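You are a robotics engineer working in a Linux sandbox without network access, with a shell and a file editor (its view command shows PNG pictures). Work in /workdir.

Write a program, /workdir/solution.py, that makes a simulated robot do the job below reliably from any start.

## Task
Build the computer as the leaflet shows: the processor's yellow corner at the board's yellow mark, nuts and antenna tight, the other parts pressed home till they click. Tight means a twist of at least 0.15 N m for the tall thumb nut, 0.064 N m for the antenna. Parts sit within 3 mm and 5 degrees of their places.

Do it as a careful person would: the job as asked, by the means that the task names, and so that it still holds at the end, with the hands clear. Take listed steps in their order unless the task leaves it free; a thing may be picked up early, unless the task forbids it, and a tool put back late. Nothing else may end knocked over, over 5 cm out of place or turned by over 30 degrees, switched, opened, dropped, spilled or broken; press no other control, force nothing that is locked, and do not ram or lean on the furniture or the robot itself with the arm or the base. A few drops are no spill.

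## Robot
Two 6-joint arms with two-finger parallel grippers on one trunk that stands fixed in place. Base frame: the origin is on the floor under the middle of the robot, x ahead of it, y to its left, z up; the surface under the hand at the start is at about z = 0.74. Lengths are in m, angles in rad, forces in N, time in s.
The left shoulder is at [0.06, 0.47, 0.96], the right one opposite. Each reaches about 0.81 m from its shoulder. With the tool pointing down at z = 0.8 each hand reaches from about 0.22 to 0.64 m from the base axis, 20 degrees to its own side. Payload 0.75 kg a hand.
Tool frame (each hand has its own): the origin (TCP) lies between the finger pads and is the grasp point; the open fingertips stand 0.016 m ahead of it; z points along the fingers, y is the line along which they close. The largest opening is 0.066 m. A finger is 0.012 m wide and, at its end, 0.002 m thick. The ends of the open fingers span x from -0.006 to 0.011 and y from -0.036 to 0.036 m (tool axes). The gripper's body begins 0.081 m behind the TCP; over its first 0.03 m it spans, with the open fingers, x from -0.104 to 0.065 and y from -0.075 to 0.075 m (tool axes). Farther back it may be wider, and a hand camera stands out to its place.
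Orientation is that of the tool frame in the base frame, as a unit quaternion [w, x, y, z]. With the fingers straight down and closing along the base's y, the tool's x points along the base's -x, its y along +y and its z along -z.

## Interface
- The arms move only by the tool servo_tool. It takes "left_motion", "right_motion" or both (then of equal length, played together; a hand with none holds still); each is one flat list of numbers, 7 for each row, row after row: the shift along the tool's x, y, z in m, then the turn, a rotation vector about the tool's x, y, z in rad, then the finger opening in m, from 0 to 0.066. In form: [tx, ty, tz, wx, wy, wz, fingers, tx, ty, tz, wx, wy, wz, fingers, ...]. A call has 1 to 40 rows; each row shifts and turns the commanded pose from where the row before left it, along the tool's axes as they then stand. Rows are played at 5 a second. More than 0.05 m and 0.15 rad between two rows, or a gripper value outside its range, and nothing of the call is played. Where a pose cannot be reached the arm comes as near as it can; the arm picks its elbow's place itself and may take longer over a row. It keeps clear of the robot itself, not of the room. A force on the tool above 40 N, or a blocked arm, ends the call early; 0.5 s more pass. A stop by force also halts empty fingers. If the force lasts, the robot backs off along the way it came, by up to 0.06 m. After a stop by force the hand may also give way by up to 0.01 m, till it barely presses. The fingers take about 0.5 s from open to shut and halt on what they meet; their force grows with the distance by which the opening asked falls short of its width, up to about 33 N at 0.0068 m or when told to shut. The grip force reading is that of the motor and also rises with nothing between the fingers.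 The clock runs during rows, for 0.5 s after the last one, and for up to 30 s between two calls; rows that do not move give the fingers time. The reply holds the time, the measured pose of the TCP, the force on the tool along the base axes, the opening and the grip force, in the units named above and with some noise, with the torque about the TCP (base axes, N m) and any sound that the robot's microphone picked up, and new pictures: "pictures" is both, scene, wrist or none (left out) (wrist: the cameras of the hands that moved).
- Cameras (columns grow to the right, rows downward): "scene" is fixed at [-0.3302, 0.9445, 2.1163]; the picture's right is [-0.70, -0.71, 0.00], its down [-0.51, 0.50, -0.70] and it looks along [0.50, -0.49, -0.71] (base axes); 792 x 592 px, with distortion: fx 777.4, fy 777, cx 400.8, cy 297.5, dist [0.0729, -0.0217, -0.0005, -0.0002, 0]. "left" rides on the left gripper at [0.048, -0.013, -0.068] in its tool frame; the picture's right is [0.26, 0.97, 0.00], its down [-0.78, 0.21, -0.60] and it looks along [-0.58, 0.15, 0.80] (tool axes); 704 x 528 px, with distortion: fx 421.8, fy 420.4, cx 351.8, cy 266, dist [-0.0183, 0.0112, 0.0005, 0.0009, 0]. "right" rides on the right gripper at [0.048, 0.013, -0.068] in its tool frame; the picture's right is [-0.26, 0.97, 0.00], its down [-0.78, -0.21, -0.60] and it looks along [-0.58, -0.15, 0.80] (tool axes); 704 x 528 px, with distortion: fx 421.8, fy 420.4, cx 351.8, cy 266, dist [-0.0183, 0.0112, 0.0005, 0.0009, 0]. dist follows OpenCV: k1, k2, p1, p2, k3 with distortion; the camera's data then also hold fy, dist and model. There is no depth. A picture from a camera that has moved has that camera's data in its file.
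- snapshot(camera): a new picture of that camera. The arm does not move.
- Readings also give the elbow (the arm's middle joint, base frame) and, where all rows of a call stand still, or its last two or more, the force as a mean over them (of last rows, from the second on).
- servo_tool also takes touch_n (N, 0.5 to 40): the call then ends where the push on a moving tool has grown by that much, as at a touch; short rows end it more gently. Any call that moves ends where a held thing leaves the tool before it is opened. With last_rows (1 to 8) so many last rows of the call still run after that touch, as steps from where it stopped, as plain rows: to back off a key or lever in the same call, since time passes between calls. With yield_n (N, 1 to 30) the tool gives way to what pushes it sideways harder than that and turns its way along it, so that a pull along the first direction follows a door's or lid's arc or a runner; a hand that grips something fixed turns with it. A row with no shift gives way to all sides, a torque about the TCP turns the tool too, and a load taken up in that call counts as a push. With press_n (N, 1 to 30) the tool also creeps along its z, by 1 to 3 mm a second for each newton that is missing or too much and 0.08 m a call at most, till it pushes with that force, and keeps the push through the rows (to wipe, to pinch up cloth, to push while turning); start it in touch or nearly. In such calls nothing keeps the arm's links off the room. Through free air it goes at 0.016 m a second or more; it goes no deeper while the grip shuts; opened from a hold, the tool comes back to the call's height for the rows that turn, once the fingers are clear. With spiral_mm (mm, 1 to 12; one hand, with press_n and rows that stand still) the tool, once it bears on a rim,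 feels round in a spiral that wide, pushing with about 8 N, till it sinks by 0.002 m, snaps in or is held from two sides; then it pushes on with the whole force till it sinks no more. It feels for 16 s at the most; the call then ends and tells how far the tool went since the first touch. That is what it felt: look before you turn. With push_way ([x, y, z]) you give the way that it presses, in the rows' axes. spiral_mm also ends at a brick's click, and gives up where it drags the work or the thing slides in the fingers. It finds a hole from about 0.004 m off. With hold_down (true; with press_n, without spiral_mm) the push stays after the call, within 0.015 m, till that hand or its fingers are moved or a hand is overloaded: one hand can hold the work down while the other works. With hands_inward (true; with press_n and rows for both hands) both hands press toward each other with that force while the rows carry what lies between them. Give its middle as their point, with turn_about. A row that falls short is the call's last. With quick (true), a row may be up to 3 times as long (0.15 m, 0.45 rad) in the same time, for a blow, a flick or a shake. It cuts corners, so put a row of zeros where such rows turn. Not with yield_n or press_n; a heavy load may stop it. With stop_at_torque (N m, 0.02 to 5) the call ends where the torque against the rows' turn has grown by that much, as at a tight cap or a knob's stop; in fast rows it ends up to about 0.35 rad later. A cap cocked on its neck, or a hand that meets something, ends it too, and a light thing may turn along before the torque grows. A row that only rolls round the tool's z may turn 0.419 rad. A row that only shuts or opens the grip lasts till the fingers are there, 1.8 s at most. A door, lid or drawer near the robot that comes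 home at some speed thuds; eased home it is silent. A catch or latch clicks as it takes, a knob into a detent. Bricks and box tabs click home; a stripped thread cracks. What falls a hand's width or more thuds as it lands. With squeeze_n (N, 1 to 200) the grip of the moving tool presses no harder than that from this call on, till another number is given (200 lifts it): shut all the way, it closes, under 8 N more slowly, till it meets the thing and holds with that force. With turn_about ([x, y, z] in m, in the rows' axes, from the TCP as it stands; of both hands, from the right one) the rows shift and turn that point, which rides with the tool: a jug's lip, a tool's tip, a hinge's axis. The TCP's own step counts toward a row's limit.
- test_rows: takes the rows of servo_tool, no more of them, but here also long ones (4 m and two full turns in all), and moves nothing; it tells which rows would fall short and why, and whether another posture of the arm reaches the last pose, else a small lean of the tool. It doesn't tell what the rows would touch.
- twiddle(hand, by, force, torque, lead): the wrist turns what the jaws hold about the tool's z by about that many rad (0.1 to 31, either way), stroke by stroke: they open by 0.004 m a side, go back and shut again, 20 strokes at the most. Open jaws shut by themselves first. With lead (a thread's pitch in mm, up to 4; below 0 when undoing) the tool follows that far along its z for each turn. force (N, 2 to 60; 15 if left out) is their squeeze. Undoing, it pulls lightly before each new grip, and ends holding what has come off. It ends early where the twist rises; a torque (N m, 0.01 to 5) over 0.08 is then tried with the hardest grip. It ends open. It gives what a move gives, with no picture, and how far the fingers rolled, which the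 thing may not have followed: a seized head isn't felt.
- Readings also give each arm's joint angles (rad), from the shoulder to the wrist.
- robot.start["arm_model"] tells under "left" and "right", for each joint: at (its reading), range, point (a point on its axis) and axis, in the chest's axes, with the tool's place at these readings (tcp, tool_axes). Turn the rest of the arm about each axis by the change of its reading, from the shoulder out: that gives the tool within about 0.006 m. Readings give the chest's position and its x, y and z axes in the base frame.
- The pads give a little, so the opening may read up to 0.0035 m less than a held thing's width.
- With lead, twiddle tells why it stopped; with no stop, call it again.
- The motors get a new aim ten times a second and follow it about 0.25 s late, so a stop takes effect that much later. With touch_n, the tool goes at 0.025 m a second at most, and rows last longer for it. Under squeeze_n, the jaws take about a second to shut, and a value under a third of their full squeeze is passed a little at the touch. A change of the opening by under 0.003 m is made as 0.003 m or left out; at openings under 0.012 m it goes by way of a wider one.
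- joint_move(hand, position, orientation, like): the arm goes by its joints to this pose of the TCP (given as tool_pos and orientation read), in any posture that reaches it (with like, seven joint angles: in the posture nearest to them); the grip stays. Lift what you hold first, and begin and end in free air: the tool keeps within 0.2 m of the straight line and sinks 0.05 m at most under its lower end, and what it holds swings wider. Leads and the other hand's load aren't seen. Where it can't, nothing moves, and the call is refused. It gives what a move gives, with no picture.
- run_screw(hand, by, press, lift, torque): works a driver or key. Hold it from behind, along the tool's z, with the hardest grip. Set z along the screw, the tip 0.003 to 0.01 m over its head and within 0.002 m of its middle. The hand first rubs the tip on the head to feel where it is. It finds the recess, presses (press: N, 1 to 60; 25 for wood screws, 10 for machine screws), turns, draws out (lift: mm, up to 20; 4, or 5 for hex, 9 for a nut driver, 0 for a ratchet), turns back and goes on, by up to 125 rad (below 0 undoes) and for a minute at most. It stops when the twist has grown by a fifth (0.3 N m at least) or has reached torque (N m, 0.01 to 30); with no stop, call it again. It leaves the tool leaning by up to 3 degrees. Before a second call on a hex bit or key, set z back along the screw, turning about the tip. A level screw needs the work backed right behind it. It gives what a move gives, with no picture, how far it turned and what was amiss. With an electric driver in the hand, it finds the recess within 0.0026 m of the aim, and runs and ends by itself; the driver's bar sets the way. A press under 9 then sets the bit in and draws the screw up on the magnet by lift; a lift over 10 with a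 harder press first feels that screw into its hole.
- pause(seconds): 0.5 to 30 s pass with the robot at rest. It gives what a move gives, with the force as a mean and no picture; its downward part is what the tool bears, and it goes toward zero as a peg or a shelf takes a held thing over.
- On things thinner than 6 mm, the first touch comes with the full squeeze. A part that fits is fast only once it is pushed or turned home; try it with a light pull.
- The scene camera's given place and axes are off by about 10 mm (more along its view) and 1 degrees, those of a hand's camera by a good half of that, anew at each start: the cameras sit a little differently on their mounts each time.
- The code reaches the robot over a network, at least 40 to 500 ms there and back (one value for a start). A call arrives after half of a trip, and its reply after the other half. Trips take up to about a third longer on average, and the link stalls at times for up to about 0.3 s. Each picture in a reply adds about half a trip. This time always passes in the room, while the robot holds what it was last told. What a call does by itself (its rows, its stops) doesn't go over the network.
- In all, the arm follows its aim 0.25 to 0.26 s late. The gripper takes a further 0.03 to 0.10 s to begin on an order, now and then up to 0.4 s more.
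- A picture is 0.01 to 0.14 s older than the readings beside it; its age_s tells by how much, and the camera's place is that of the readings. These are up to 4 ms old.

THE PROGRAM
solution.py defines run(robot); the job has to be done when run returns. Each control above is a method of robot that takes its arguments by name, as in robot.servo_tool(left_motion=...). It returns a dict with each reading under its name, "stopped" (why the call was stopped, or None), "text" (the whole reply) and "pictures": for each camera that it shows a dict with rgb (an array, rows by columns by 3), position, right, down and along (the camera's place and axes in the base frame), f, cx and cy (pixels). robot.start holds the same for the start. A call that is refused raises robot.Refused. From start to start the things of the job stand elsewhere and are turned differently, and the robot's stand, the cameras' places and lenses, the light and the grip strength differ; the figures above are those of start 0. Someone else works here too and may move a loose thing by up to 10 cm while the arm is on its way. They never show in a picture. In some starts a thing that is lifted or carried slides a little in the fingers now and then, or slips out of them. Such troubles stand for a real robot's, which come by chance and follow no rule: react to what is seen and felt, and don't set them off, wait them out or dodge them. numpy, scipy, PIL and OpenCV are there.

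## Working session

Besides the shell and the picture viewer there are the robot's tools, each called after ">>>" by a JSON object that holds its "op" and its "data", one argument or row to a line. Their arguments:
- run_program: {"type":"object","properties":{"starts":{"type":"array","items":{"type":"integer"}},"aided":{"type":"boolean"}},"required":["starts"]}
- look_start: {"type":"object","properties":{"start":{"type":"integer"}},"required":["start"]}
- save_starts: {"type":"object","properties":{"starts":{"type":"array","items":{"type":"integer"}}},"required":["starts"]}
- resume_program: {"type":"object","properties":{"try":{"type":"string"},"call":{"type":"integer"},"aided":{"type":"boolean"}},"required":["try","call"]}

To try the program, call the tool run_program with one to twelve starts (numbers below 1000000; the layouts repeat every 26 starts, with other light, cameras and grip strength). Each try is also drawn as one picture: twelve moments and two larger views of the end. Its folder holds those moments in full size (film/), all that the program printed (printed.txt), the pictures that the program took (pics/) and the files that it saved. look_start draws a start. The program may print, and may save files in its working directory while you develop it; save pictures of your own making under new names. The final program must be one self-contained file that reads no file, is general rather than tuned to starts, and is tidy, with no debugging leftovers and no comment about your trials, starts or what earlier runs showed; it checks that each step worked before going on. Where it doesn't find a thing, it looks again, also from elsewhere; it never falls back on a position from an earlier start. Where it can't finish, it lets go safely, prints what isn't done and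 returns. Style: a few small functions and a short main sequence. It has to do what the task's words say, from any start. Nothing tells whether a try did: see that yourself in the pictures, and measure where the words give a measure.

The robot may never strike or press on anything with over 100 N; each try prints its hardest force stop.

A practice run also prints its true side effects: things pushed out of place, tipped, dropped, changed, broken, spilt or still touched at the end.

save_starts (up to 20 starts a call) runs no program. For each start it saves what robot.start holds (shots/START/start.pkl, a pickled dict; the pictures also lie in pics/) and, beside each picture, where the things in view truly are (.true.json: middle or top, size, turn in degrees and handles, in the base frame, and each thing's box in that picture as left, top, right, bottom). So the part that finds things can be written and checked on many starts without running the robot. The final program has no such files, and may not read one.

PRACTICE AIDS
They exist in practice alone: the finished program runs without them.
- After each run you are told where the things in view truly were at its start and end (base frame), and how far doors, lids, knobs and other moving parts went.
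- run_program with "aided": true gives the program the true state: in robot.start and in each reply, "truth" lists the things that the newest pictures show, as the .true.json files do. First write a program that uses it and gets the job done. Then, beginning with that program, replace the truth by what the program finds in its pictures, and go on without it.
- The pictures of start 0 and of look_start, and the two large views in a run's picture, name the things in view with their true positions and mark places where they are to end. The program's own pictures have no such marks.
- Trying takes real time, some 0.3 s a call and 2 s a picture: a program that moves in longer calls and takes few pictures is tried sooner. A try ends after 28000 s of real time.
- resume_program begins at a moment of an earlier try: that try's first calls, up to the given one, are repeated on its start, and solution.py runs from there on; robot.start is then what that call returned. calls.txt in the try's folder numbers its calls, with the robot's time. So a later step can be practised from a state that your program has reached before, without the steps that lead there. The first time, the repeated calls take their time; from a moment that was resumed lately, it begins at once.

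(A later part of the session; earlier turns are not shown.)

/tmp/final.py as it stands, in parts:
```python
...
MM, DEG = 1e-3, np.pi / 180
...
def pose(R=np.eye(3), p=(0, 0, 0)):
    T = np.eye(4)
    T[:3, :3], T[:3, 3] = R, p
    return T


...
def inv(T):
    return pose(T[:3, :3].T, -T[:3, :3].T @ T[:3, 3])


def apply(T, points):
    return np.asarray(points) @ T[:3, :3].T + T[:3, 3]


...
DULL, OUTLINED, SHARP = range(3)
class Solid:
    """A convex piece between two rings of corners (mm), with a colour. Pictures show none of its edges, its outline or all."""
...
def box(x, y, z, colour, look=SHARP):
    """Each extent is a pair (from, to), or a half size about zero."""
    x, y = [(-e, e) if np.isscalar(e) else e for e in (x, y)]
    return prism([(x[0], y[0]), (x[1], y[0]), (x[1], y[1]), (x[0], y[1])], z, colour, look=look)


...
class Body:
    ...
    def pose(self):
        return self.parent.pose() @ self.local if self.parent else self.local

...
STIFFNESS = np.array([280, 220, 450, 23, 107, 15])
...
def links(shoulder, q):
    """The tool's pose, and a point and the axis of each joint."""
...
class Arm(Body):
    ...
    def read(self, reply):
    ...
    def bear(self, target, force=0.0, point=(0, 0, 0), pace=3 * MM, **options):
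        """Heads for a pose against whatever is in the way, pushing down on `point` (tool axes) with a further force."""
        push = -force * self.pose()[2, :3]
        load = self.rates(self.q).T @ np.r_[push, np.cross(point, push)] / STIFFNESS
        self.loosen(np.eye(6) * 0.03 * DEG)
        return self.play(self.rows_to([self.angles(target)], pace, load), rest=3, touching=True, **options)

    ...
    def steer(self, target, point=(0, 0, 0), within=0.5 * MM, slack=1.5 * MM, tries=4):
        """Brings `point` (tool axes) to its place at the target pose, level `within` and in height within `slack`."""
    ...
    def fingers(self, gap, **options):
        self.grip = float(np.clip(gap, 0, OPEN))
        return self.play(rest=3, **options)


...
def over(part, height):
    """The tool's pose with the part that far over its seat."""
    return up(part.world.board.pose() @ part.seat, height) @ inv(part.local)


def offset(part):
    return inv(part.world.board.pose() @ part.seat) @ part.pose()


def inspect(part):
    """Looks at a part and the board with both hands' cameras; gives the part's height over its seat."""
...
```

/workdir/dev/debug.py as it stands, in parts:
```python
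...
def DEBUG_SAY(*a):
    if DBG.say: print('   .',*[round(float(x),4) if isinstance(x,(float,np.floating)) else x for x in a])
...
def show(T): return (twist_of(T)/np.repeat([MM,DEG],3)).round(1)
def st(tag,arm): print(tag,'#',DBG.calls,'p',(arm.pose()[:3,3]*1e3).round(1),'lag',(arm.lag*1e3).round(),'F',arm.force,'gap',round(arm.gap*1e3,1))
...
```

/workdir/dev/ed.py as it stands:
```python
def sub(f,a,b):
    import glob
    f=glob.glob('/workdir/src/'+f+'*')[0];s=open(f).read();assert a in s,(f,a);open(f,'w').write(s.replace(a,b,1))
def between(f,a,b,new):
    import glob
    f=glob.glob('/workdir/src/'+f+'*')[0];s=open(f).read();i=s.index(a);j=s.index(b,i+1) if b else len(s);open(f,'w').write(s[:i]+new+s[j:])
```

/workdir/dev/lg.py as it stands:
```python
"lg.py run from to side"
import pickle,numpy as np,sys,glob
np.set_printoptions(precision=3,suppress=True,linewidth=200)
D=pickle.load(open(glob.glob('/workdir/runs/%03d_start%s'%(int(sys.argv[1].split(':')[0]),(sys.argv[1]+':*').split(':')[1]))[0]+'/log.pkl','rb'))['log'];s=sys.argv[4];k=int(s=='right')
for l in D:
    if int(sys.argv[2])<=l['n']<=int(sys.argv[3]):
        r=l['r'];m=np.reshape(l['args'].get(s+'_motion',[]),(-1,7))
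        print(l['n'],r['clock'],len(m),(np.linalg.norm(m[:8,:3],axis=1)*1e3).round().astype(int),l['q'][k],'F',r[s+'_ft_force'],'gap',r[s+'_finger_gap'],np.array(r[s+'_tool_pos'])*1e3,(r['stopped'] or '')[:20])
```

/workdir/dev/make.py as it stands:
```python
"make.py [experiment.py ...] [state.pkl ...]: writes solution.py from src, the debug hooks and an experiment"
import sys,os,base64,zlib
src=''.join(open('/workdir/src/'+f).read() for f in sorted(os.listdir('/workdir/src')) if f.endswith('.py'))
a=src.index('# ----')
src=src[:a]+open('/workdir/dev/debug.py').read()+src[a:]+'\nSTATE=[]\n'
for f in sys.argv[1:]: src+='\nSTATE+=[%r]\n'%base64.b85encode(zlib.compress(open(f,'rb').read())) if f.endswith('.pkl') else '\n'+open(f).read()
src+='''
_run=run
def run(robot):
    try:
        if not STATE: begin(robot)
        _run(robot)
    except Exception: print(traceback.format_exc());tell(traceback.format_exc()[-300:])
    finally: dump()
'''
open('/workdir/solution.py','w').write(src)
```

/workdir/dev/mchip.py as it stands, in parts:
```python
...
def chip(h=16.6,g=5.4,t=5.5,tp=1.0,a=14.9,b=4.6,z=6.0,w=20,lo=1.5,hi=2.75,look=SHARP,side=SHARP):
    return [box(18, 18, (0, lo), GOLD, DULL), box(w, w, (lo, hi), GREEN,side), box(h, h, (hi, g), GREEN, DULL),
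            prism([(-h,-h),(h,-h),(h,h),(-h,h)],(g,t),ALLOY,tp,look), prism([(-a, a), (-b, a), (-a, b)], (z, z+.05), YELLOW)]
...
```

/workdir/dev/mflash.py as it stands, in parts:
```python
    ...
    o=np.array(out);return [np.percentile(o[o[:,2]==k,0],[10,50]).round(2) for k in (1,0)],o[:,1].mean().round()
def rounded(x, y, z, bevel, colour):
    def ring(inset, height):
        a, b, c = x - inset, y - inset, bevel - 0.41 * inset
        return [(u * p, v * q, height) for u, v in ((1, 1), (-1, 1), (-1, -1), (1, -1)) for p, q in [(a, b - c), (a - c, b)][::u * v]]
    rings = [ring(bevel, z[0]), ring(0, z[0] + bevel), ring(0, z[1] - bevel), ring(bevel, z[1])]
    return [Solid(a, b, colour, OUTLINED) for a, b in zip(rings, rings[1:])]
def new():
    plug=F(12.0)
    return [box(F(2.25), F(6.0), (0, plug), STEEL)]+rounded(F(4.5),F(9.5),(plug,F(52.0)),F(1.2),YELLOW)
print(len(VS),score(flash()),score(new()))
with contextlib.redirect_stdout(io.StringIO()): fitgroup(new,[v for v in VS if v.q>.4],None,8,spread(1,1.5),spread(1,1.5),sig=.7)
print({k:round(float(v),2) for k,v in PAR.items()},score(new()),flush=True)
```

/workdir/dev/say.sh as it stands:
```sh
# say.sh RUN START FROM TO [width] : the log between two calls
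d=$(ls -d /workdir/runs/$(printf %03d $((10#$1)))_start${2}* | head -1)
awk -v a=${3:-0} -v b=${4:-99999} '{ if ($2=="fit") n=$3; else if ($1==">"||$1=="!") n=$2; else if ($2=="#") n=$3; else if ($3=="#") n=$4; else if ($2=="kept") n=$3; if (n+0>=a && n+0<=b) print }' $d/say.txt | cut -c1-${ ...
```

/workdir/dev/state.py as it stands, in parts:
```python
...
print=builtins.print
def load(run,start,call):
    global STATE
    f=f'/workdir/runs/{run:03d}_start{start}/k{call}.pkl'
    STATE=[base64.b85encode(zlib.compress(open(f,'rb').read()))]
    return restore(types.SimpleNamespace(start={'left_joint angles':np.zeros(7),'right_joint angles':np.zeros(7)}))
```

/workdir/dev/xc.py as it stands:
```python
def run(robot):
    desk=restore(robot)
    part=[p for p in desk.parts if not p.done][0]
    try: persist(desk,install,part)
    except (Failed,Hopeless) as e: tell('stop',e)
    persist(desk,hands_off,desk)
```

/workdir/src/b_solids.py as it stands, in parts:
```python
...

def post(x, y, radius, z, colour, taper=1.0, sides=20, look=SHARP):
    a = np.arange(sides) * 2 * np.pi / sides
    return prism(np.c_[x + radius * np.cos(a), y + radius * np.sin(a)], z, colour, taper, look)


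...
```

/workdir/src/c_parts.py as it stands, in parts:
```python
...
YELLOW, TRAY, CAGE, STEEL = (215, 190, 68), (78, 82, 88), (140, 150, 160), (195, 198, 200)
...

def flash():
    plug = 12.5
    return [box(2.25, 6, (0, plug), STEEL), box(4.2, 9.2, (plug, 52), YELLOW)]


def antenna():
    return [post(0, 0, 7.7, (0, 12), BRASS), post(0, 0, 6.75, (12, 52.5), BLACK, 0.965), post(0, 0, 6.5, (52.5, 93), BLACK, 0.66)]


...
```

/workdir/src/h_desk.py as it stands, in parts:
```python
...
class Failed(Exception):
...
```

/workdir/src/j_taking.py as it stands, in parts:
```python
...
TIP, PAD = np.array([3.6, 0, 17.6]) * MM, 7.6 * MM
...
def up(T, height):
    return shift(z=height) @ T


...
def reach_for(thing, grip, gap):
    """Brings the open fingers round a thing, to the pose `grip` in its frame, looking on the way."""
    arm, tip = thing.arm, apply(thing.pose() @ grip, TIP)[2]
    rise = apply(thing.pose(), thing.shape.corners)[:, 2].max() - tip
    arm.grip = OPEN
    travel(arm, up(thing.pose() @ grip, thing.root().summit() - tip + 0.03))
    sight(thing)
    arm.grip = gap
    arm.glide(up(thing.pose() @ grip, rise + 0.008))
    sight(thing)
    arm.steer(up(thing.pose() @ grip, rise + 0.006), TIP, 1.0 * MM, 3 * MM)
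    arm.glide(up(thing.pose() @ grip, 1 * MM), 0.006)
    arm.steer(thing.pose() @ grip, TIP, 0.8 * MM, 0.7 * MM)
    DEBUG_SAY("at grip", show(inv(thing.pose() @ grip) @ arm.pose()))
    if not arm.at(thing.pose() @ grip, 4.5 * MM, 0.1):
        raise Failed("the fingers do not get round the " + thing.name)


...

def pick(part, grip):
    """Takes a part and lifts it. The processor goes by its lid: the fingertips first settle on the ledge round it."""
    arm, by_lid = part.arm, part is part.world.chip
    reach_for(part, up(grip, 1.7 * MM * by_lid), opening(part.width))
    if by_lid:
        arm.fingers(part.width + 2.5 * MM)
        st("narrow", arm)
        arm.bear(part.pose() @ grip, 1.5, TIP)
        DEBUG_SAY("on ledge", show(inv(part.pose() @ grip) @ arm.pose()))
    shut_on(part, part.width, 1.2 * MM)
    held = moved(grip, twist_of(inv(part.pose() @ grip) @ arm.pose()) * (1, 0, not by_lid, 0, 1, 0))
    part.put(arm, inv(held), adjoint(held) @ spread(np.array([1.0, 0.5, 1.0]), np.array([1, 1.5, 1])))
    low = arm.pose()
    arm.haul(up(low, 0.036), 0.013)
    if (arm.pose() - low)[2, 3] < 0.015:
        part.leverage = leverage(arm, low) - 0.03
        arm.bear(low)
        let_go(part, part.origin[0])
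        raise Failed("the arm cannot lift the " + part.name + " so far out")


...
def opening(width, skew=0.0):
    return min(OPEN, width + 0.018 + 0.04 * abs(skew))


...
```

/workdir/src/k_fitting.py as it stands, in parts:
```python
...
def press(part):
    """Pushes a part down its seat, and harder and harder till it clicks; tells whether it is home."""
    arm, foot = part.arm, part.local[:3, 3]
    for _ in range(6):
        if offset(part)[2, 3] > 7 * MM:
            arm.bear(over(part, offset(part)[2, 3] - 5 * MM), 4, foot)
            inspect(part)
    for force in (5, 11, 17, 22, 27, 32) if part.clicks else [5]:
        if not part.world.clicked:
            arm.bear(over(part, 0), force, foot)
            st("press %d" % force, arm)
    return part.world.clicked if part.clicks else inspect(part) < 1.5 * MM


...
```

```bash
cd /workdir && bash dev/say.sh 059 295 55 90 200; python3 dev/lg.py 59:295 62 82 left
```

```text
haul # 55 p [398.5  75.6 780.7] lag [-35. -33.  17.  -7.  13.   4.] F [17.8 -3.9 -8.2] gap 8.6
haul # 56 p [376.8  77.2 780.5] lag [-34. -30.   9.   1.  16.  -6.] F [ 18.9  -5.8 -10. ] gap 8.6
haul # 57 p [360.1  76.6 780.1] lag [-35. -34.  13.   3.  14. -12.] F [18.3 -5.5 -8.3] gap 8.6
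   . fit 61 left board 0.91 900 u 1.4 [ 0.4  1.9  0.8 -0.  -0.   0.2]
   . slid board [ 0.3  2.3  0.1 -0.   0.   0. ] from home [-162.3    7.4   -0.2   -0.     0.     0.3]
== kept 61 drawn  t 126.7
   . ===== processor
   . plan [ -7.1   0.   21.6   0.  -35.    0. ] 0.0 [-0.33  1.06  0.91  0.36  0.57 -0.58] [-0.96  0.69  1.62  0.91  0.59 -1.64]
   . left travel [0.715 0.293 0.808] spare 0.007 2
   . fit 63 left processor stand 0.99 291 u 1.7 [ 0.3  1.9 -0.6  0.1  0.1  0.5]
   . fit 63 left processor 0.99 269 u 0.4 [ 0.   0.  -0.   0.2 -0.2 -0. ]
   . fit 65 left processor stand 0.96 521 u 0.9 [ 0.1  0.3 -0.   0.1 -0.   0. ]
   . fit 65 left processor 0.96 457 u 0.2 [-0.  -0.   0.  -0.  -0.1 -0.1]
   . at grip [-2.6 -1.3 -1.3  0.1  0.  -0.1]
narrow # 73 p [716.7 291.6 780.8] lag [ 0.  5. -3.  1.  3.  2.] F [-12.1   3.7   2.6] gap 35.9
   . on ledge [-2.7 -0.4 -0.5  0.1 -0.7  0.1]
shut # 75 p [716.9 293.2 779.4] lag [  1.  12.   3. -16.   6.   8.] F [-5.4  2.5  7.1] gap 27.7
75 mishap the fingers have missed the processor
== kept 75 mishap  t 151.3
   . plan [ -7.1   0.   21.6   0.  -35.    0. ] 0.0 [-0.33  1.06  0.91  0.38  0.57 -0.6 ] [-0.96  0.69  1.62  0.91  0.59 -1.65]
   . left travel [0.715 0.293 0.808] spare 0.0079 1
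   . fit 83 left processor stand 0.06 155 u 1.0 [ 0.4 -0.3  0.6 -0.  -0.1 -0. ]
   . fit 83 left processor stand 0.21 202 u 1.6 [10.4 -6.1  0.2  0.  -0.   5.1]
   . fit 83 left processor 0.07 121 u 0.2 [-0.  -0.2 -0.  -0.   0.  -0. ]
   . fit 83 left processor 0.64 114 u 2.6 [-4.2 -3.5 -3.3 -2.   0.3 -1.7]
   . fit 85 left processor stand 0.11 539 u 2.3 [-1.   0.1 -1.5  0.1  0.2  0. ]
   . fit 85 left processor stand 0.17 454 u 3.1 [29.9 -1.5  0.3 -0.  -0.   4.1]
   . fit 85 left processor 0.17 451 u 3.5 [ 0.2 -0.1 -2.   1.6  0.7  1.7]
   . fit 85 left processor 0.23 432 u 1.8 [-0.5 -0.4 -2.8  2.9 -4.2  2.9]
85 mishap I have lost the processor stand
== kept 85 mishap  t 167.3
   . left travel [0.603 0.308 1.007] spare 0.007 1
62 131.6 18 [23 22 30 31 31 32 32 32] [-0.332  0.999  0.902  0.318  0.634 -0.538] F [2.8, 0.4, 3.5] gap 0.0655 [719.  281.8 816.6] 
63 132.7 1 [0] [-0.332  0.999  0.903  0.318  0.632 -0.538] F [2.5, -1.9, 4.8] gap 0.0655 [718.9 281.6 816.1] 
64 134.7 2 [12 12] [-0.335  1.04   0.907  0.372  0.587 -0.6  ] F [2.5, 0.0, 3.8] gap 0.0519 [720.  282.7 793.5] 
65 135.7 1 [0] [-0.335  1.04   0.907  0.372  0.587 -0.6  ] F [2.0, -0.9, 4.3] gap 0.0519 [719.8 282.6 793. ] 
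66 137.5 3 [2 0 0] [-0.335  1.042  0.91   0.37   0.579 -0.586] F [-6.2, 2.3, 4.6] gap 0.0519 [719.7 282.  791.2] 
67 138.9 3 [1 0 0] [-0.335  1.045  0.912  0.372  0.579 -0.595] F [-11.4, 4.0, 3.8] gap 0.0519 [719.1 282.4 789.1] 
68 139.9 1 [3] [-0.335  1.053  0.91   0.372  0.579 -0.597] F [-17.4, 6.6, 4.5] gap 0.0519 [718.1 282.7 784. ] 
69 141.4 3 [3 0 0] [-0.335  1.054  0.908  0.38   0.564 -0.6  ] F [-3.9, 1.2, 2.3] gap 0.0519 [720.7 282.  785.8] 
70 142.8 3 [1 0 0] [-0.335  1.055  0.909  0.382  0.571 -0.6  ] F [0.0, 0.2, 2.1] gap 0.0519 [719.7 282.9 784.5] 
71 144.3 3 [1 0 0] [-0.335  1.054  0.909  0.377  0.58  -0.599] F [-14.1, 6.2, 2.1] gap 0.0519 [718.4 283.6 783.7] 
72 145.8 3 [2 0 0] [-0.335  1.055  0.896  0.37   0.582 -0.593] F [-2.2, 0.5, 2.6] gap 0.0519 [721.  281.8 788. ] 
73 147.5 3 [0 0 0] [-0.335  1.055  0.898  0.368  0.579 -0.595] F [-12.1, 3.7, 2.6] gap 0.0359 [720.9 281.7 787.5] 
74 149.7 7 [3 3 3 3 0 0 0] [-0.334  1.054  0.91   0.389  0.559 -0.607] F [2.8, -1.0, 5.8] gap 0.0359 [721.4 282.5 785.8] 
75 151.3 3 [0 0 0] [-0.335  1.053  0.91   0.393  0.563 -0.609] F [-5.4, 2.5, 7.1] gap 0.0277 [721. 283. 786.] 
76 153.4 6 [2 2 2 0 0 0] [-0.334  1.055  0.909  0.393  0.56  -0.606] F [5.3, -3.0, 3.9] gap 0.0269 [721.8 283.1 786. ] 
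77 155.0 3 [0 0 0] [-0.334  1.055  0.914  0.4    0.558 -0.618] F [-2.7, 0.1, 2.5] gap 0.041 [720.9 283.8 784.3] 
78 157.7 9 [8 8 8 8 8 8 8 8] [-0.334  0.982  0.916  0.367  0.636 -0.576] F [9.6, -2.6, -6.8] gap 0.041 [719.6 286.3 824.2] 
79 159.3 0 [] [-0.334  0.981  0.915  0.367  0.637 -0.576] F [9.7, -3.6, -6.4] gap 0.041 [719.8 286.2 824.9] 
80 160.8 0 [] [-0.334  0.98   0.915  0.367  0.638 -0.576] F [9.1, -2.6, -6.2] gap 0.041 [719.8 286.3 825.7] 
81 161.8 0 [] [-0.334  0.979  0.915  0.367  0.637 -0.576] F [9.6, -3.6, -5.4] gap 0.041 [720.  286.1 826.3] 
82 163.1 2 [31  0] [-0.334  0.98   0.915  0.354  0.62  -0.572] F [-8.3, 3.2, 3.5] gap 0.0659 [721.6 283.2 827.4] 
```

```bash
cd /workdir && cat dev/state.py | head -30; cat > dev/tau.py <<'EOF'
"tau.py run:start from to side : joint torques from the force readings"
import pickle,numpy as np,sys,glob
src=''.join(open(f).read() for f in sorted(glob.glob('/workdir/src/[a-f]_*')))
exec(src)
np.set_printoptions(precision=3,suppress=True,linewidth=200)
def taus(l,s):
    k=int(s=='right');r=l['r'];q=l['q'][k];sh=np.array([.06,.47*(1-2*k),.96])
    T,P,A=links(sh,q);F_=np.array(r[s+'_ft_force']);M=np.array(r[s+'_torque'])
    return -(np.sum(np.cross(A,T[:3,3]-P)*F_,1)+A@M)
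if __name__=='__main__':
    D=pickle.load(open(glob.glob('/workdir/runs/%03d_start%s'%(int(sys.argv[1].split(':')[0]),(sys.argv[1]+':*').split(':')[1]))[0]+'/log.pkl','rb'))['log'];s=sys.argv[4];k=int(s=='right')
    last=None
    for l in D:
        if int(sys.argv[2])<=l['n']<=int(sys.argv[3]):
            q=l['q'][k];print(l['n'],'dq',((q-(q if last is None else last))*1e3).round(1),'tau',taus(l,s).round(2),'tau/K',(taus(l,s)/STIFFNESS*1e3).round(0),'lag',(l['lag'][k]*1e3).round())
        last=l['q'][k]
EOF
python3 dev/tau.py 59:295 62 82 left; python3 dev/tau.py 59:301 62 82 left
```

```text
"load(run,start,call): a desk as it was kept"
import pickle,types,os,sys,base64,zlib,builtins,glob
src=''.join(open('/workdir/src/'+f).read() for f in sorted(os.listdir('/workdir/src')) if f.endswith('.py'))
a=src.index('# ----');exec(src[:a]+open('/workdir/dev/debug.py').read()+src[a:]);DBG.say=False
print=builtins.print
def load(run,start,call):
    global STATE
    f=f'/workdir/runs/{run:03d}_start{start}/k{call}.pkl'
    STATE=[base64.b85encode(zlib.compress(open(f,'rb').read()))]
    return restore(types.SimpleNamespace(start={'left_joint angles':np.zeros(7),'right_joint angles':np.zeros(7)}))
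62 dq [  461.9   497.6  -905.8   969.1   125.4 -1842. ] tau [-0.85  2.48  1.76 -0.26  0.43  0.01] tau/K [ -3.  11.   4. -11.   4.   1.] lag [-462. -523.  905. -970. -126. 1844.]
63 dq [-0.2  0.5  0.8 -0.1 -1.5  0. ] tau [ 0.67  3.48  2.45 -0.03  0.79  0.06] tau/K [ 2. 16.  5. -1.  7.  4.] lag [1. 5. 1. 1. 1. 0.]
64 dq [ -2.8  40.2   4.4  54.  -45.1 -62. ] tau [-0.54  2.74  1.88 -0.22  0.46  0.01] tau/K [ -2.  12.   4. -10.   4.   1.] lag [  4. -36.  -4. -53.  46.  62.]
65 dq [-0.2  0.6  0.3 -0.1  0.   0. ] tau [ 0.13  3.07  2.04 -0.11  0.55  0.04] tau/K [ 0. 14.  5. -5.  5.  3.] lag [-0.  4.  1.  1. -1.  0.]
66 dq [ 0.1  2.   3.  -2.  -8.  14. ] tau [-0.31  2.06  0.06 -0.19 -0.56 -0.08] tau/K [-1.  9.  0. -8. -5. -5.] lag [ -1.   2.  -2.   3.   7. -14.]
67 dq [-0.   2.4  1.4  2.  -0.3 -9. ] tau [-0.4   0.75 -1.55  0.08 -1.3   0.01] tau/K [ -1.   3.  -3.   3. -12.   1.] lag [ 0.  2.  0. -1. -0.  9.]
68 dq [-0.1  8.4 -1.7 -0.   0.4 -2. ] tau [-1.04 -0.13 -3.23  0.09 -2.47  0.  ] tau/K [ -4.  -1.  -7.   4. -23.   0.] lag [ 1. -4.  3.  1. -1.  2.]
69 dq [  0.4   0.9  -1.5   8.1 -14.6  -3. ] tau [-0.07  0.87 -0.19  0.07 -0.38  0.06] tau/K [-0.  4. -0.  3. -4.  4.] lag [ 0.  4.  2. -7. 14.  3.]
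70 dq [-0.1  0.8  0.5  2.   6.4  0. ] tau [-0.1   1.39  0.77 -0.12  0.17 -0.04] tau/K [-0.  6.  2. -5.  2. -3.] lag [ 1.  4. -2. -1. -7.  0.]
71 dq [ 0.3 -0.5  0.1 -5.   9.   1. ] tau [-1.37 -1.1  -3.19  0.09 -2.12  0.02] tau/K [ -5.  -5.  -7.   4. -20.   1.] lag [ 0.  5. -2.  4. -8. -1.]
72 dq [ -0.4   0.7 -13.3  -7.    2.1   6. ] tau [ 0.03  1.25  0.28 -0.05 -0.23 -0.01] tau/K [ 0.  6.  1. -2. -2. -1.] lag [ 1.  4. 12.  6. -2. -6.]
73 dq [ 0.4  0.   1.9 -1.9 -3.1 -2. ] tau [-0.13 -0.25 -2.22  0.07 -1.57 -0.04] tau/K [ -0.  -1.  -5.   3. -15.  -3.] lag [ 0.  5. -3.  1.  3.  2.]
74 dq [  0.1  -0.7  12.7  21.  -20.3 -12. ] tau [ 0.18  4.5   3.1  -0.3   1.08 -0.05] tau/K [  1.  20.   7. -13.  10.  -3.] lag [  0.   6. -16. -20.  23.  14.]
75 dq [-0.5 -0.8  0.1  3.9  4.7 -2. ] tau [-0.55  4.1   1.47 -0.24  0.04  0.  ] tau/K [ -2.  19.   3. -10.   0.   0.] lag [  1.  12.   3. -16.   6.   8.]
76 dq [ 0.8  1.5 -1.7  0.2 -3.6  3. ] tau [ 0.9   3.43  2.87 -0.2   1.1  -0.05] tau/K [ 3. 16.  6. -9. 10. -3.] lag [  0.  10.   4. -16.  10.   5.]
77 dq [ -0.3   0.    5.3   7.   -1.5 -12. ] tau [ 0.42  1.24  0.26  0.03 -0.13  0.01] tau/K [ 1.  6.  1.  1. -1.  1.] lag [ 0.  3. -2. -8.  6.  9.]
78 dq [  0.9 -73.    1.8 -33.3  77.9  42. ] tau [ 0.   -3.05  0.03  0.14  1.1   0.07] tau/K [  0. -14.   0.   6.  10.   5.] lag [ -1.  76.  -4.  25. -72. -33.]
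79 dq [-0.1 -0.5 -1.   0.   0.7  0. ] tau [ 0.66 -2.75  0.27  0.17  1.25  0.02] tau/K [  2. -12.   1.   7.  12.   1.] lag [  0. -25.  -0.  -1.  -0.   0.]
80 dq [ 0.1 -1.5  0.4  0.   0.8  0. ] tau [ 0.1  -2.75  0.12  0.11  1.07  0.04] tau/K [  0. -12.   0.   5.  10.   3.] lag [  0. -24.  -1.  -1.  -1.   0.]
81 dq [-0.1 -0.6 -0.3 -0.  -0.6  0. ] tau [ 0.68 -2.15  0.58  0.14  1.28  0.02] tau/K [  2. -10.   1.   6.  12.   1.] lag [  0. -23.  -1.  -1.  -0.   0.]
82 dq [  0.2   0.3  -0.1 -12.9 -16.6   4. ] tau [-0.66  0.95 -1.09 -0.14 -1.35 -0.06] tau/K [ -2.   4.  -2.  -6. -13.  -4.] lag [  0. -24.  -0.  12.  16.  -4.]
62 dq [-25.7 -32.1  64.6 -24.9 -39.4   7. ] tau [-5.65 -2.86  2.64 -0.59  3.1   0.04] tau/K [-20. -13.   6. -26.  29.   3.] lag [ -3.  -3. -58.   6.  54.  -1.]
63 dq [-34.1 -32.4  65.1 -22.  -42.1  -2. ] tau [-6.05 -2.31  3.57 -0.51  3.51  0.02] tau/K [-22. -11.   8. -22.  33.   1.] lag [  3.  -3. -56.   5.  53.   4.]
64 dq [-36.  -30.   61.9 -24.9 -48.6   0. ] tau [-6.14 -1.89  3.28 -0.47  3.28  0.01] tau/K [-22.  -9.   7. -20.  31.   0.] lag [  4.  -3. -53.   9.  57.   2.]
65 dq [-33.2 -22.5  44.9 -17.  -31.1 -11. ] tau [-4.48 -2.24  1.92 -0.47  2.66 -0.03] tau/K [-16. -10.   4. -20.  25.  -2.] lag [  3.  -7. -41.   3.  47.  13.]
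66 dq [-2.  -1.3  1.3  6.9 -2.3 -5. ] tau [ 0.43 -4.05 -0.52 -0.04  0.53  0.01] tau/K [  2. -18.  -1.  -2.   5.   1.] lag [-29. -27.   7. -25.  19.  16.]
67 dq [ 0.1 -0.8 -0.   0.  -0.3  2. ] tau [ 0.52 -2.1  -0.22 -0.02  0.36 -0.03] tau/K [  2. -10.  -0.  -1.   3.  -2.] lag [  1. -24.   0.  -8.   3.   3.]
68 dq [   0.6  -78.2    0.7   97.2   56.5 -100. ] tau [-0.22 -2.64 -0.19 -0.05  0.66  0.03] tau/K [ -1. -12.  -0.  -2.   6.   2.] lag [   0.   54.   -0. -105.  -53.  103.]
69 dq [-0.1 -1.1  0.2  0.  -0.1  0. ] tau [-0.42 -2.59 -0.29 -0.1   0.65  0.03] tau/K [ -1. -12.  -1.  -4.   6.   2.] lag [  0. -25.  -2.   1.   1.   0.]
70 dq [  577.7   350.6  -682.9   572.7   249.9 -1069. ] tau [-0.38  2.97  2.37 -0.02  0.75  0.  ] tau/K [-1. 14.  5. -1.  7.  0.] lag [-577. -375.  681. -572. -249. 1069.]
71 dq [ 0.   0.2  1.3  0.  -1.1  0. ] tau [0.01 2.66 1.75 0.07 0.37 0.05] tau/K [ 0. 12.  4.  3.  3.  4.] lag [ 1.  5.  0. -1.  1.  0.]
72 dq [  0.3  58.2 -31.9  12.1  -3.7  -9. ] tau [-0.3  -1.99 -4.98 -0.02 -3.3   0.05] tau/K [ -1.  -9. -11.  -1. -31.   3.] lag [  0. -53.  32. -13.   4.   9.]
73 dq [ 0.   0.7 -1.7  0.   0.3  0. ] tau [ 0.38 -1.11 -4.08  0.14 -2.85  0.06] tau/K [  1.  -5.  -9.   6. -27.   4.] lag [ 0.  4.  0.  1. -1.  0.]
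74 dq [ -0.3   4.4   0.5   3.9 -20.7  -7. ] tau [-0.25  2.35  2.34  0.02  0.95  0.03] tau/K [-1. 11.  5.  1.  9.  2.] lag [ 1. -0. -0. -3. 20.  7.]
75 dq [ 0.2 -0.4 -4.3 -7.  17.6 16. ] tau [ 0.23 -0.97 -4.36 -0.08 -2.98 -0.08] tau/K [  1.  -4. -10.  -3. -28.  -5.] lag [  0.   5.   6.   6. -18. -16.]
76 dq [ -0.    0.7   6.2  -0.  -26.2  -9. ] tau [-0.39  3.19  2.41 -0.04  0.73  0.02] tau/K [-1. 15.  5. -2.  7.  1.] lag [ 1.  4. -8. -1. 27.  9.]
77 dq [ -0.    1.3  17.1  -0.  -14.3   3. ] tau [0.12 2.24 2.02 0.07 0.76 0.02] tau/K [ 0. 10.  4.  3.  7.  1.] lag [  1.   4. -16.  -1.  14.  -3.]
78 dq [ 0.2  0.9  1.1  0.   3.4 -1. ] tau [ 0.34 -0.24 -3.01  0.1  -2.09  0.03] tau/K [  1.  -1.  -7.   5. -20.   2.] lag [ 1.  4.  0. -1. -4.  1.]
79 dq [ 0.2  1.8 -8.   0.1  0.9  7. ] tau [-0.31  1.48  0.48 -0.13 -0.17 -0.05] tau/K [-1.  7.  1. -6. -2. -4.] lag [ 0.  3.  6. -1. -0. -7.]
80 dq [ -0.4   0.8   0.2   7.9  -6.  -14. ] tau [-0.29  1.02 -0.44 -0.03 -0.51  0.02] tau/K [-1.  5. -1. -1. -5.  1.] lag [ 1.  4. -2. -9.  7. 14.]
81 dq [  0.2   2.8  -0.6 -12.    5.9   7. ] tau [-0.3   0.89 -1.05 -0.05 -0.96  0.  ] tau/K [-1.  4. -2. -2. -9.  0.] lag [ 1.  1. -1.  3.  1.  7.]
82 dq [-0.   0.1 -1.1  2.   2.9 -6. ] tau [-0.15  1.99  0.29  0.01 -0.42  0.03] tau/K [-1.  9.  1.  0. -4.  2.] lag [ 1.  9. -2.  1.  3.  8.]
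```

```bash
cd /workdir && cat > dev/ledge.py <<'EOF'
import glob,re,numpy as np,sys
np.set_printoptions(precision=1,suppress=True,linewidth=200)
vec=lambda s:np.array([float(x) for x in re.findall(r'-?\d+\.?\d*',s[s.index('['):s.index(']')])])
for d in sorted(glob.glob('/workdir/runs/05[4-9]_*')+glob.glob('/workdir/runs/0[6-9]*')):
    try: L=open(d+'/say.txt').read().split('\n')
    except: continue
    for i,l in enumerate(L):
        if 'on ledge' in l:
            pl=[x for x in L[:i] if '. plan' in x][-1];lean=np.radians(np.hypot(*vec(pl)[3:5]));g=vec(pl)
            from scipy.spatial.transform import Rotation as R
            Rm=R.from_rotvec(np.radians(g[3:])).as_matrix()@R.from_rotvec([0,-np.pi,0]).as_matrix()
            a=vec([x for x in L[:i] if 'at grip' in x][-1]);b=vec(l)
            tip=np.array([3.6,0,17.6]);f=lambda v:(Rm@(v[:3]+np.cross(np.radians(v[3:]),tip)))[2]
            sh=[x for x in L[i:i+3] if x.startswith('shut')]
            print(d[-12:],'lean %3.0f'%np.degrees(np.arccos(-Rm[2,2])),'at: y %4.1f h %4.1f'%(a[1],f(a)),' ledge: y %4.1f h %4.1f'%(b[1],f(b)),[x.split('gap')[1] for x in sh],'MISS' if any('mishap' in x for x in L[i:i+8]) else '')
EOF
python3 dev/ledge.py
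```

```text
054_start221 lean  30 at: y -0.2 h  0.9  ledge: y -1.6 h -0.2 [' 32.8', ' 32.8'] 
055_start221 lean  30 at: y -0.2 h -0.2  ledge: y -0.4 h  1.6 [' 32.8', ' 32.8'] 
056_start221 lean  30 at: y  0.8 h -0.0  ledge: y  0.1 h  2.3 [' 26.0'] MISS
056_start221 lean  30 at: y -0.5 h -1.4  ledge: y -0.1 h -0.4 [' 32.8', ' 32.8'] 
057_start221 lean  30 at: y  0.5 h -0.7  ledge: y -0.1 h -0.6 [' 32.8', ' 32.8'] 
057_start234 lean  30 at: y  0.5 h -0.4  ledge: y  0.2 h -0.8 [' 32.6', ' 32.6'] 
057_start235 lean  25 at: y  0.6 h  0.4  ledge: y  0.3 h -0.4 [' 32.5', ' 32.5'] 
057_start236 lean  15 at: y -0.0 h  0.1  ledge: y  1.1 h -1.4 [' 32.9', ' 32.9'] 
057_start237 lean  10 at: y  0.1 h -1.6  ledge: y -0.5 h  0.2 [' 32.9', ' 32.9'] 
057_start240 lean  25 at: y  0.2 h  0.1  ledge: y -0.8 h  0.6 [' 32.8', ' 32.8'] 
057_start243 lean  35 at: y -0.9 h -1.5  ledge: y -0.7 h  0.1 [' 32.7', ' 32.7'] 
057_start246 lean  15 at: y  0.8 h -1.0  ledge: y -0.4 h  1.5 [' 32.8', ' 32.8'] 
057_start248 lean  15 at: y  0.4 h -0.0  ledge: y  0.0 h  0.2 [' 32.8', ' 32.8'] 
057_start251 lean  10 at: y -1.0 h  0.4  ledge: y -0.2 h -0.1 [' 32.8', ' 32.8'] 
057_start253 lean  10 at: y -0.0 h -0.6  ledge: y -0.7 h -0.0 [' 32.7', ' 32.7'] 
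057_start256 lean  30 at: y  0.5 h -0.4  ledge: y  0.4 h  0.3 [' 32.7', ' 32.7'] 
058_start223 lean  25 at: y -0.6 h -0.1  ledge: y -0.5 h -0.9 [' 32.9', ' 32.9'] 
058_start261 lean  25 at: y  0.1 h -1.1  ledge: y  0.4 h -0.8 [' 32.8', ' 32.8'] 
058_start262 lean  15 at: y -0.6 h  0.7  ledge: y -0.2 h  0.6 [' 32.6', ' 32.6'] 
058_start265 lean  20 at: y -0.3 h -0.2  ledge: y  0.4 h -1.0 [' 32.8', ' 32.8'] 
058_start266 lean  25 at: y  0.6 h  0.0  ledge: y  0.1 h  1.1 [' 32.8', ' 32.8'] 
058_start269 lean  35 at: y -0.4 h  0.9  ledge: y -0.6 h -0.2 [' 32.8', ' 32.8'] 
058_start271 lean  15 at: y  0.3 h -0.4  ledge: y -0.0 h  0.1 [' 32.9', ' 32.9'] 
058_start272 lean  15 at: y -0.1 h -1.5  ledge: y -0.3 h  0.5 [' 32.5', ' 32.5'] 
058_start274 lean  15 at: y -0.3 h  0.3  ledge: y -0.5 h  0.4 [' 32.9', ' 32.9'] 
058_start277 lean  10 at: y  0.2 h  0.5  ledge: y  0.3 h -0.5 [' 32.8', ' 32.8'] 
058_start279 lean  10 at: y -0.2 h -0.4  ledge: y  0.9 h -1.6 [' 32.8', ' 32.8'] 
058_start281 lean  25 at: y  0.2 h -2.0  ledge: y -1.1 h  2.3 [' 32.6', ' 32.6'] MISS
058_start281 lean  25 at: y -0.1 h  0.7  ledge: y  0.2 h -0.4 [' 32.6', ' 32.6'] 
059_start287 lean  25 at: y -0.5 h -0.3  ledge: y -0.1 h -0.7 [' 32.8', ' 32.8'] 
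059_start288 lean  15 at: y  0.9 h -2.9  ledge: y  1.0 h -0.7 [' 33.1', ' 33.1'] 
059_start293 lean  35 at: y  0.2 h -0.4  ledge: y -1.9 h  0.9 [' 32.5', ' 32.5'] 
059_start294 lean  40 at: y  0.6 h -1.2  ledge: y -0.5 h  0.1 [' 32.8', ' 32.8'] 
059_start295 lean  35 at: y -1.3 h  2.6  ledge: y -0.4 h  2.0 [' 27.7'] MISS
059_start298 lean  15 at: y  0.1 h -0.3  ledge: y -0.5 h  0.4 [' 32.5', ' 32.5'] 
059_start300 lean  15 at: y -0.3 h  0.7  ledge: y -0.1 h  0.3 [' 32.8', ' 32.8'] 
059_start300 lean  15 at: y  0.0 h  0.6  ledge: y  1.5 h -0.1 [' 32.8', ' 32.8'] 
059_start301 lean  25 at: y -0.0 h -0.5  ledge: y -0.6 h -0.9 [' 32.9', ' 32.9'] 
059_start308 lean  30 at: y  0.6 h  1.8  ledge: y -0.0 h  0.1 [' 32.8', ' 32.8'] 
059_start309 lean  20 at: y -0.1 h -0.3  ledge: y  0.2 h -0.8 [' 32.7', ' 32.7'] 
059_start310 lean  20 at: y  0.8 h -0.1  ledge: y -0.1 h  1.4 [' 32.7', ' 32.7'] 
059_start311 lean  45 at: y  0.2 h -1.9  ledge: y -0.1 h -0.1 [' 32.8', ' 32.8'] 
```

```bash
cd /workdir && python3 - <<'EOF'
exec(open('/workdir/dev/ed.py').read())
sub('b','''def post(x, y, radius''','''def rounded(x, y, z, bevel, colour):
    """A box with all its edges cut off."""
    def ring(inset, height):
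        a, b, c = x - inset, y - inset, bevel - 0.41 * inset
        return [(u * p, v * q, height) for u, v in ((1, 1), (-1, 1), (-1, -1), (1, -1)) for p, q in [(a, b - c), (a - c, b)][::u * v]]

    rings = [ring(bevel, z[0]), ring(0, z[0] + bevel), ring(0, z[1] - bevel), ring(bevel, z[1])]
    return [Solid(a, b, colour, OUTLINED) for a, b in zip(rings, rings[1:])]


def post(x, y, radius''')
between('c','def flash():','def antenna','''def flash():
    return [box(2.3, 6, (0, 12.2), STEEL)] + rounded(4.35, 9.35, (12.2, 51.2), 1.2, YELLOW)


''')
sub('k','''    for _ in range(6):
        if offset(part)[2, 3] > 7 * MM:
            arm.bear(over(part, offset(part)[2, 3] - 5 * MM), 4, foot)
            inspect(part)
''','''    for _ in range(6):
        if offset(part)[2, 3] > 7 * MM:
            arm.bear(over(part, offset(part)[2, 3] - 5 * MM), 4, foot)
            inspect(part)
    if offset(part)[2, 3] > 8.5 * MM:
        return False
''')
sub('j','''def pick(part, grip):
    """Takes a part and lifts it. The processor goes by its lid: the fingertips first settle on the ledge round it."""
    arm, by_lid = part.arm, part is part.world.chip
    reach_for(part, up(grip, 1.7 * MM * by_lid), opening(part.width))
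    if by_lid:
        arm.fingers(part.width + 2.5 * MM)
        st("narrow", arm)
        arm.bear(part.pose() @ grip, 1.5, TIP)
        DEBUG_SAY("on ledge", show(inv(part.pose() @ grip) @ arm.pose()))
''','''def settle(chip, grip):
    """Sets the fingertips down on the ledge round the processor's lid."""
    arm, target = chip.arm, chip.pose() @ grip
    arm.fingers(chip.width + 2.5 * MM)
    for force in (1.5, 2.5, 3.5, 4.5):
        arm.bear(target, force, TIP)
        DEBUG_SAY("on ledge", show(inv(target) @ arm.pose()))
        if (apply(arm.pose(), TIP) - apply(target, TIP))[2] < 1 * MM:
            return
    raise Failed("a finger has landed on the processor's lid")


def pick(part, grip):
    """Takes a part and lifts it. The processor goes by its lid."""
    arm, by_lid = part.arm, part is part.world.chip
    reach_for(part, up(grip, 1.7 * MM * by_lid), opening(part.width))
    if by_lid:
        settle(part, grip)
''')
sub('j','arm.steer(thing.pose() @ grip, TIP, 0.8 * MM, 0.7 * MM)','arm.steer(thing.pose() @ grip, TIP, 0.8 * MM, 0.7 * MM, 6)')
EOF
python3 dev/make.py dev/xc.py runs/059_start310/k737.pkl; bash dev/say.sh 059 308 255 330 190 | grep -v " fit " | head -70
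```

```text
  ! 271 servo_tool {'stop_at_torque': 0.105} stopped in row 6 (left hand): the torque grew by the amount asked; the commanded pose is now the measured one []
   . stroke 0.686 0.0 0.0194 ('true z 33',)
  ! 281 servo_tool {'stop_at_torque': 0.105} stopped in row 3 (left hand): the torque grew by the amount asked; the commanded pose is now the measured one []
   . stroke 0.299 0.0 0.0194 ('true z 33',)
   . twists [0.   0.   0.12 0.16 0.1  0.18 0.18 0.2  0.17 0.24 0.07 0.03] 0.0173
  ! 297 servo_tool {'stop_at_torque': 0.105} stopped in row 7 (left hand): the held thing left the tool; the commanded pose is now the measured one []
   . stroke 0.947 0.0 0.0 ('true z 33',)
   . twists [0. 0.] 0.0
297 mishap the fingers have slipped off the thumb nut
== kept 297 mishap  t 619.4
   . plan [ -1.7   0.   44.4   0.  -10.    0. ] -30.0 [-0.69  0.64  1.46  0.07  0.86 -0.12] [-0.69  0.64  1.46  0.07  0.86 -0.12]
   . left travel [0.471 0.147 0.861] spare 0.0085 1
   . at grip [ 0.7 -0.1  1.   0.1 -0.3 -0.1]
  ! 324 servo_tool {'stop_at_torque': 0.105} stopped in row 2 (left hand): the torque grew by the amount asked; the commanded pose is now the measured one []
   . stroke 0.042 0.0004 0.0198 ('true z 33',)
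```

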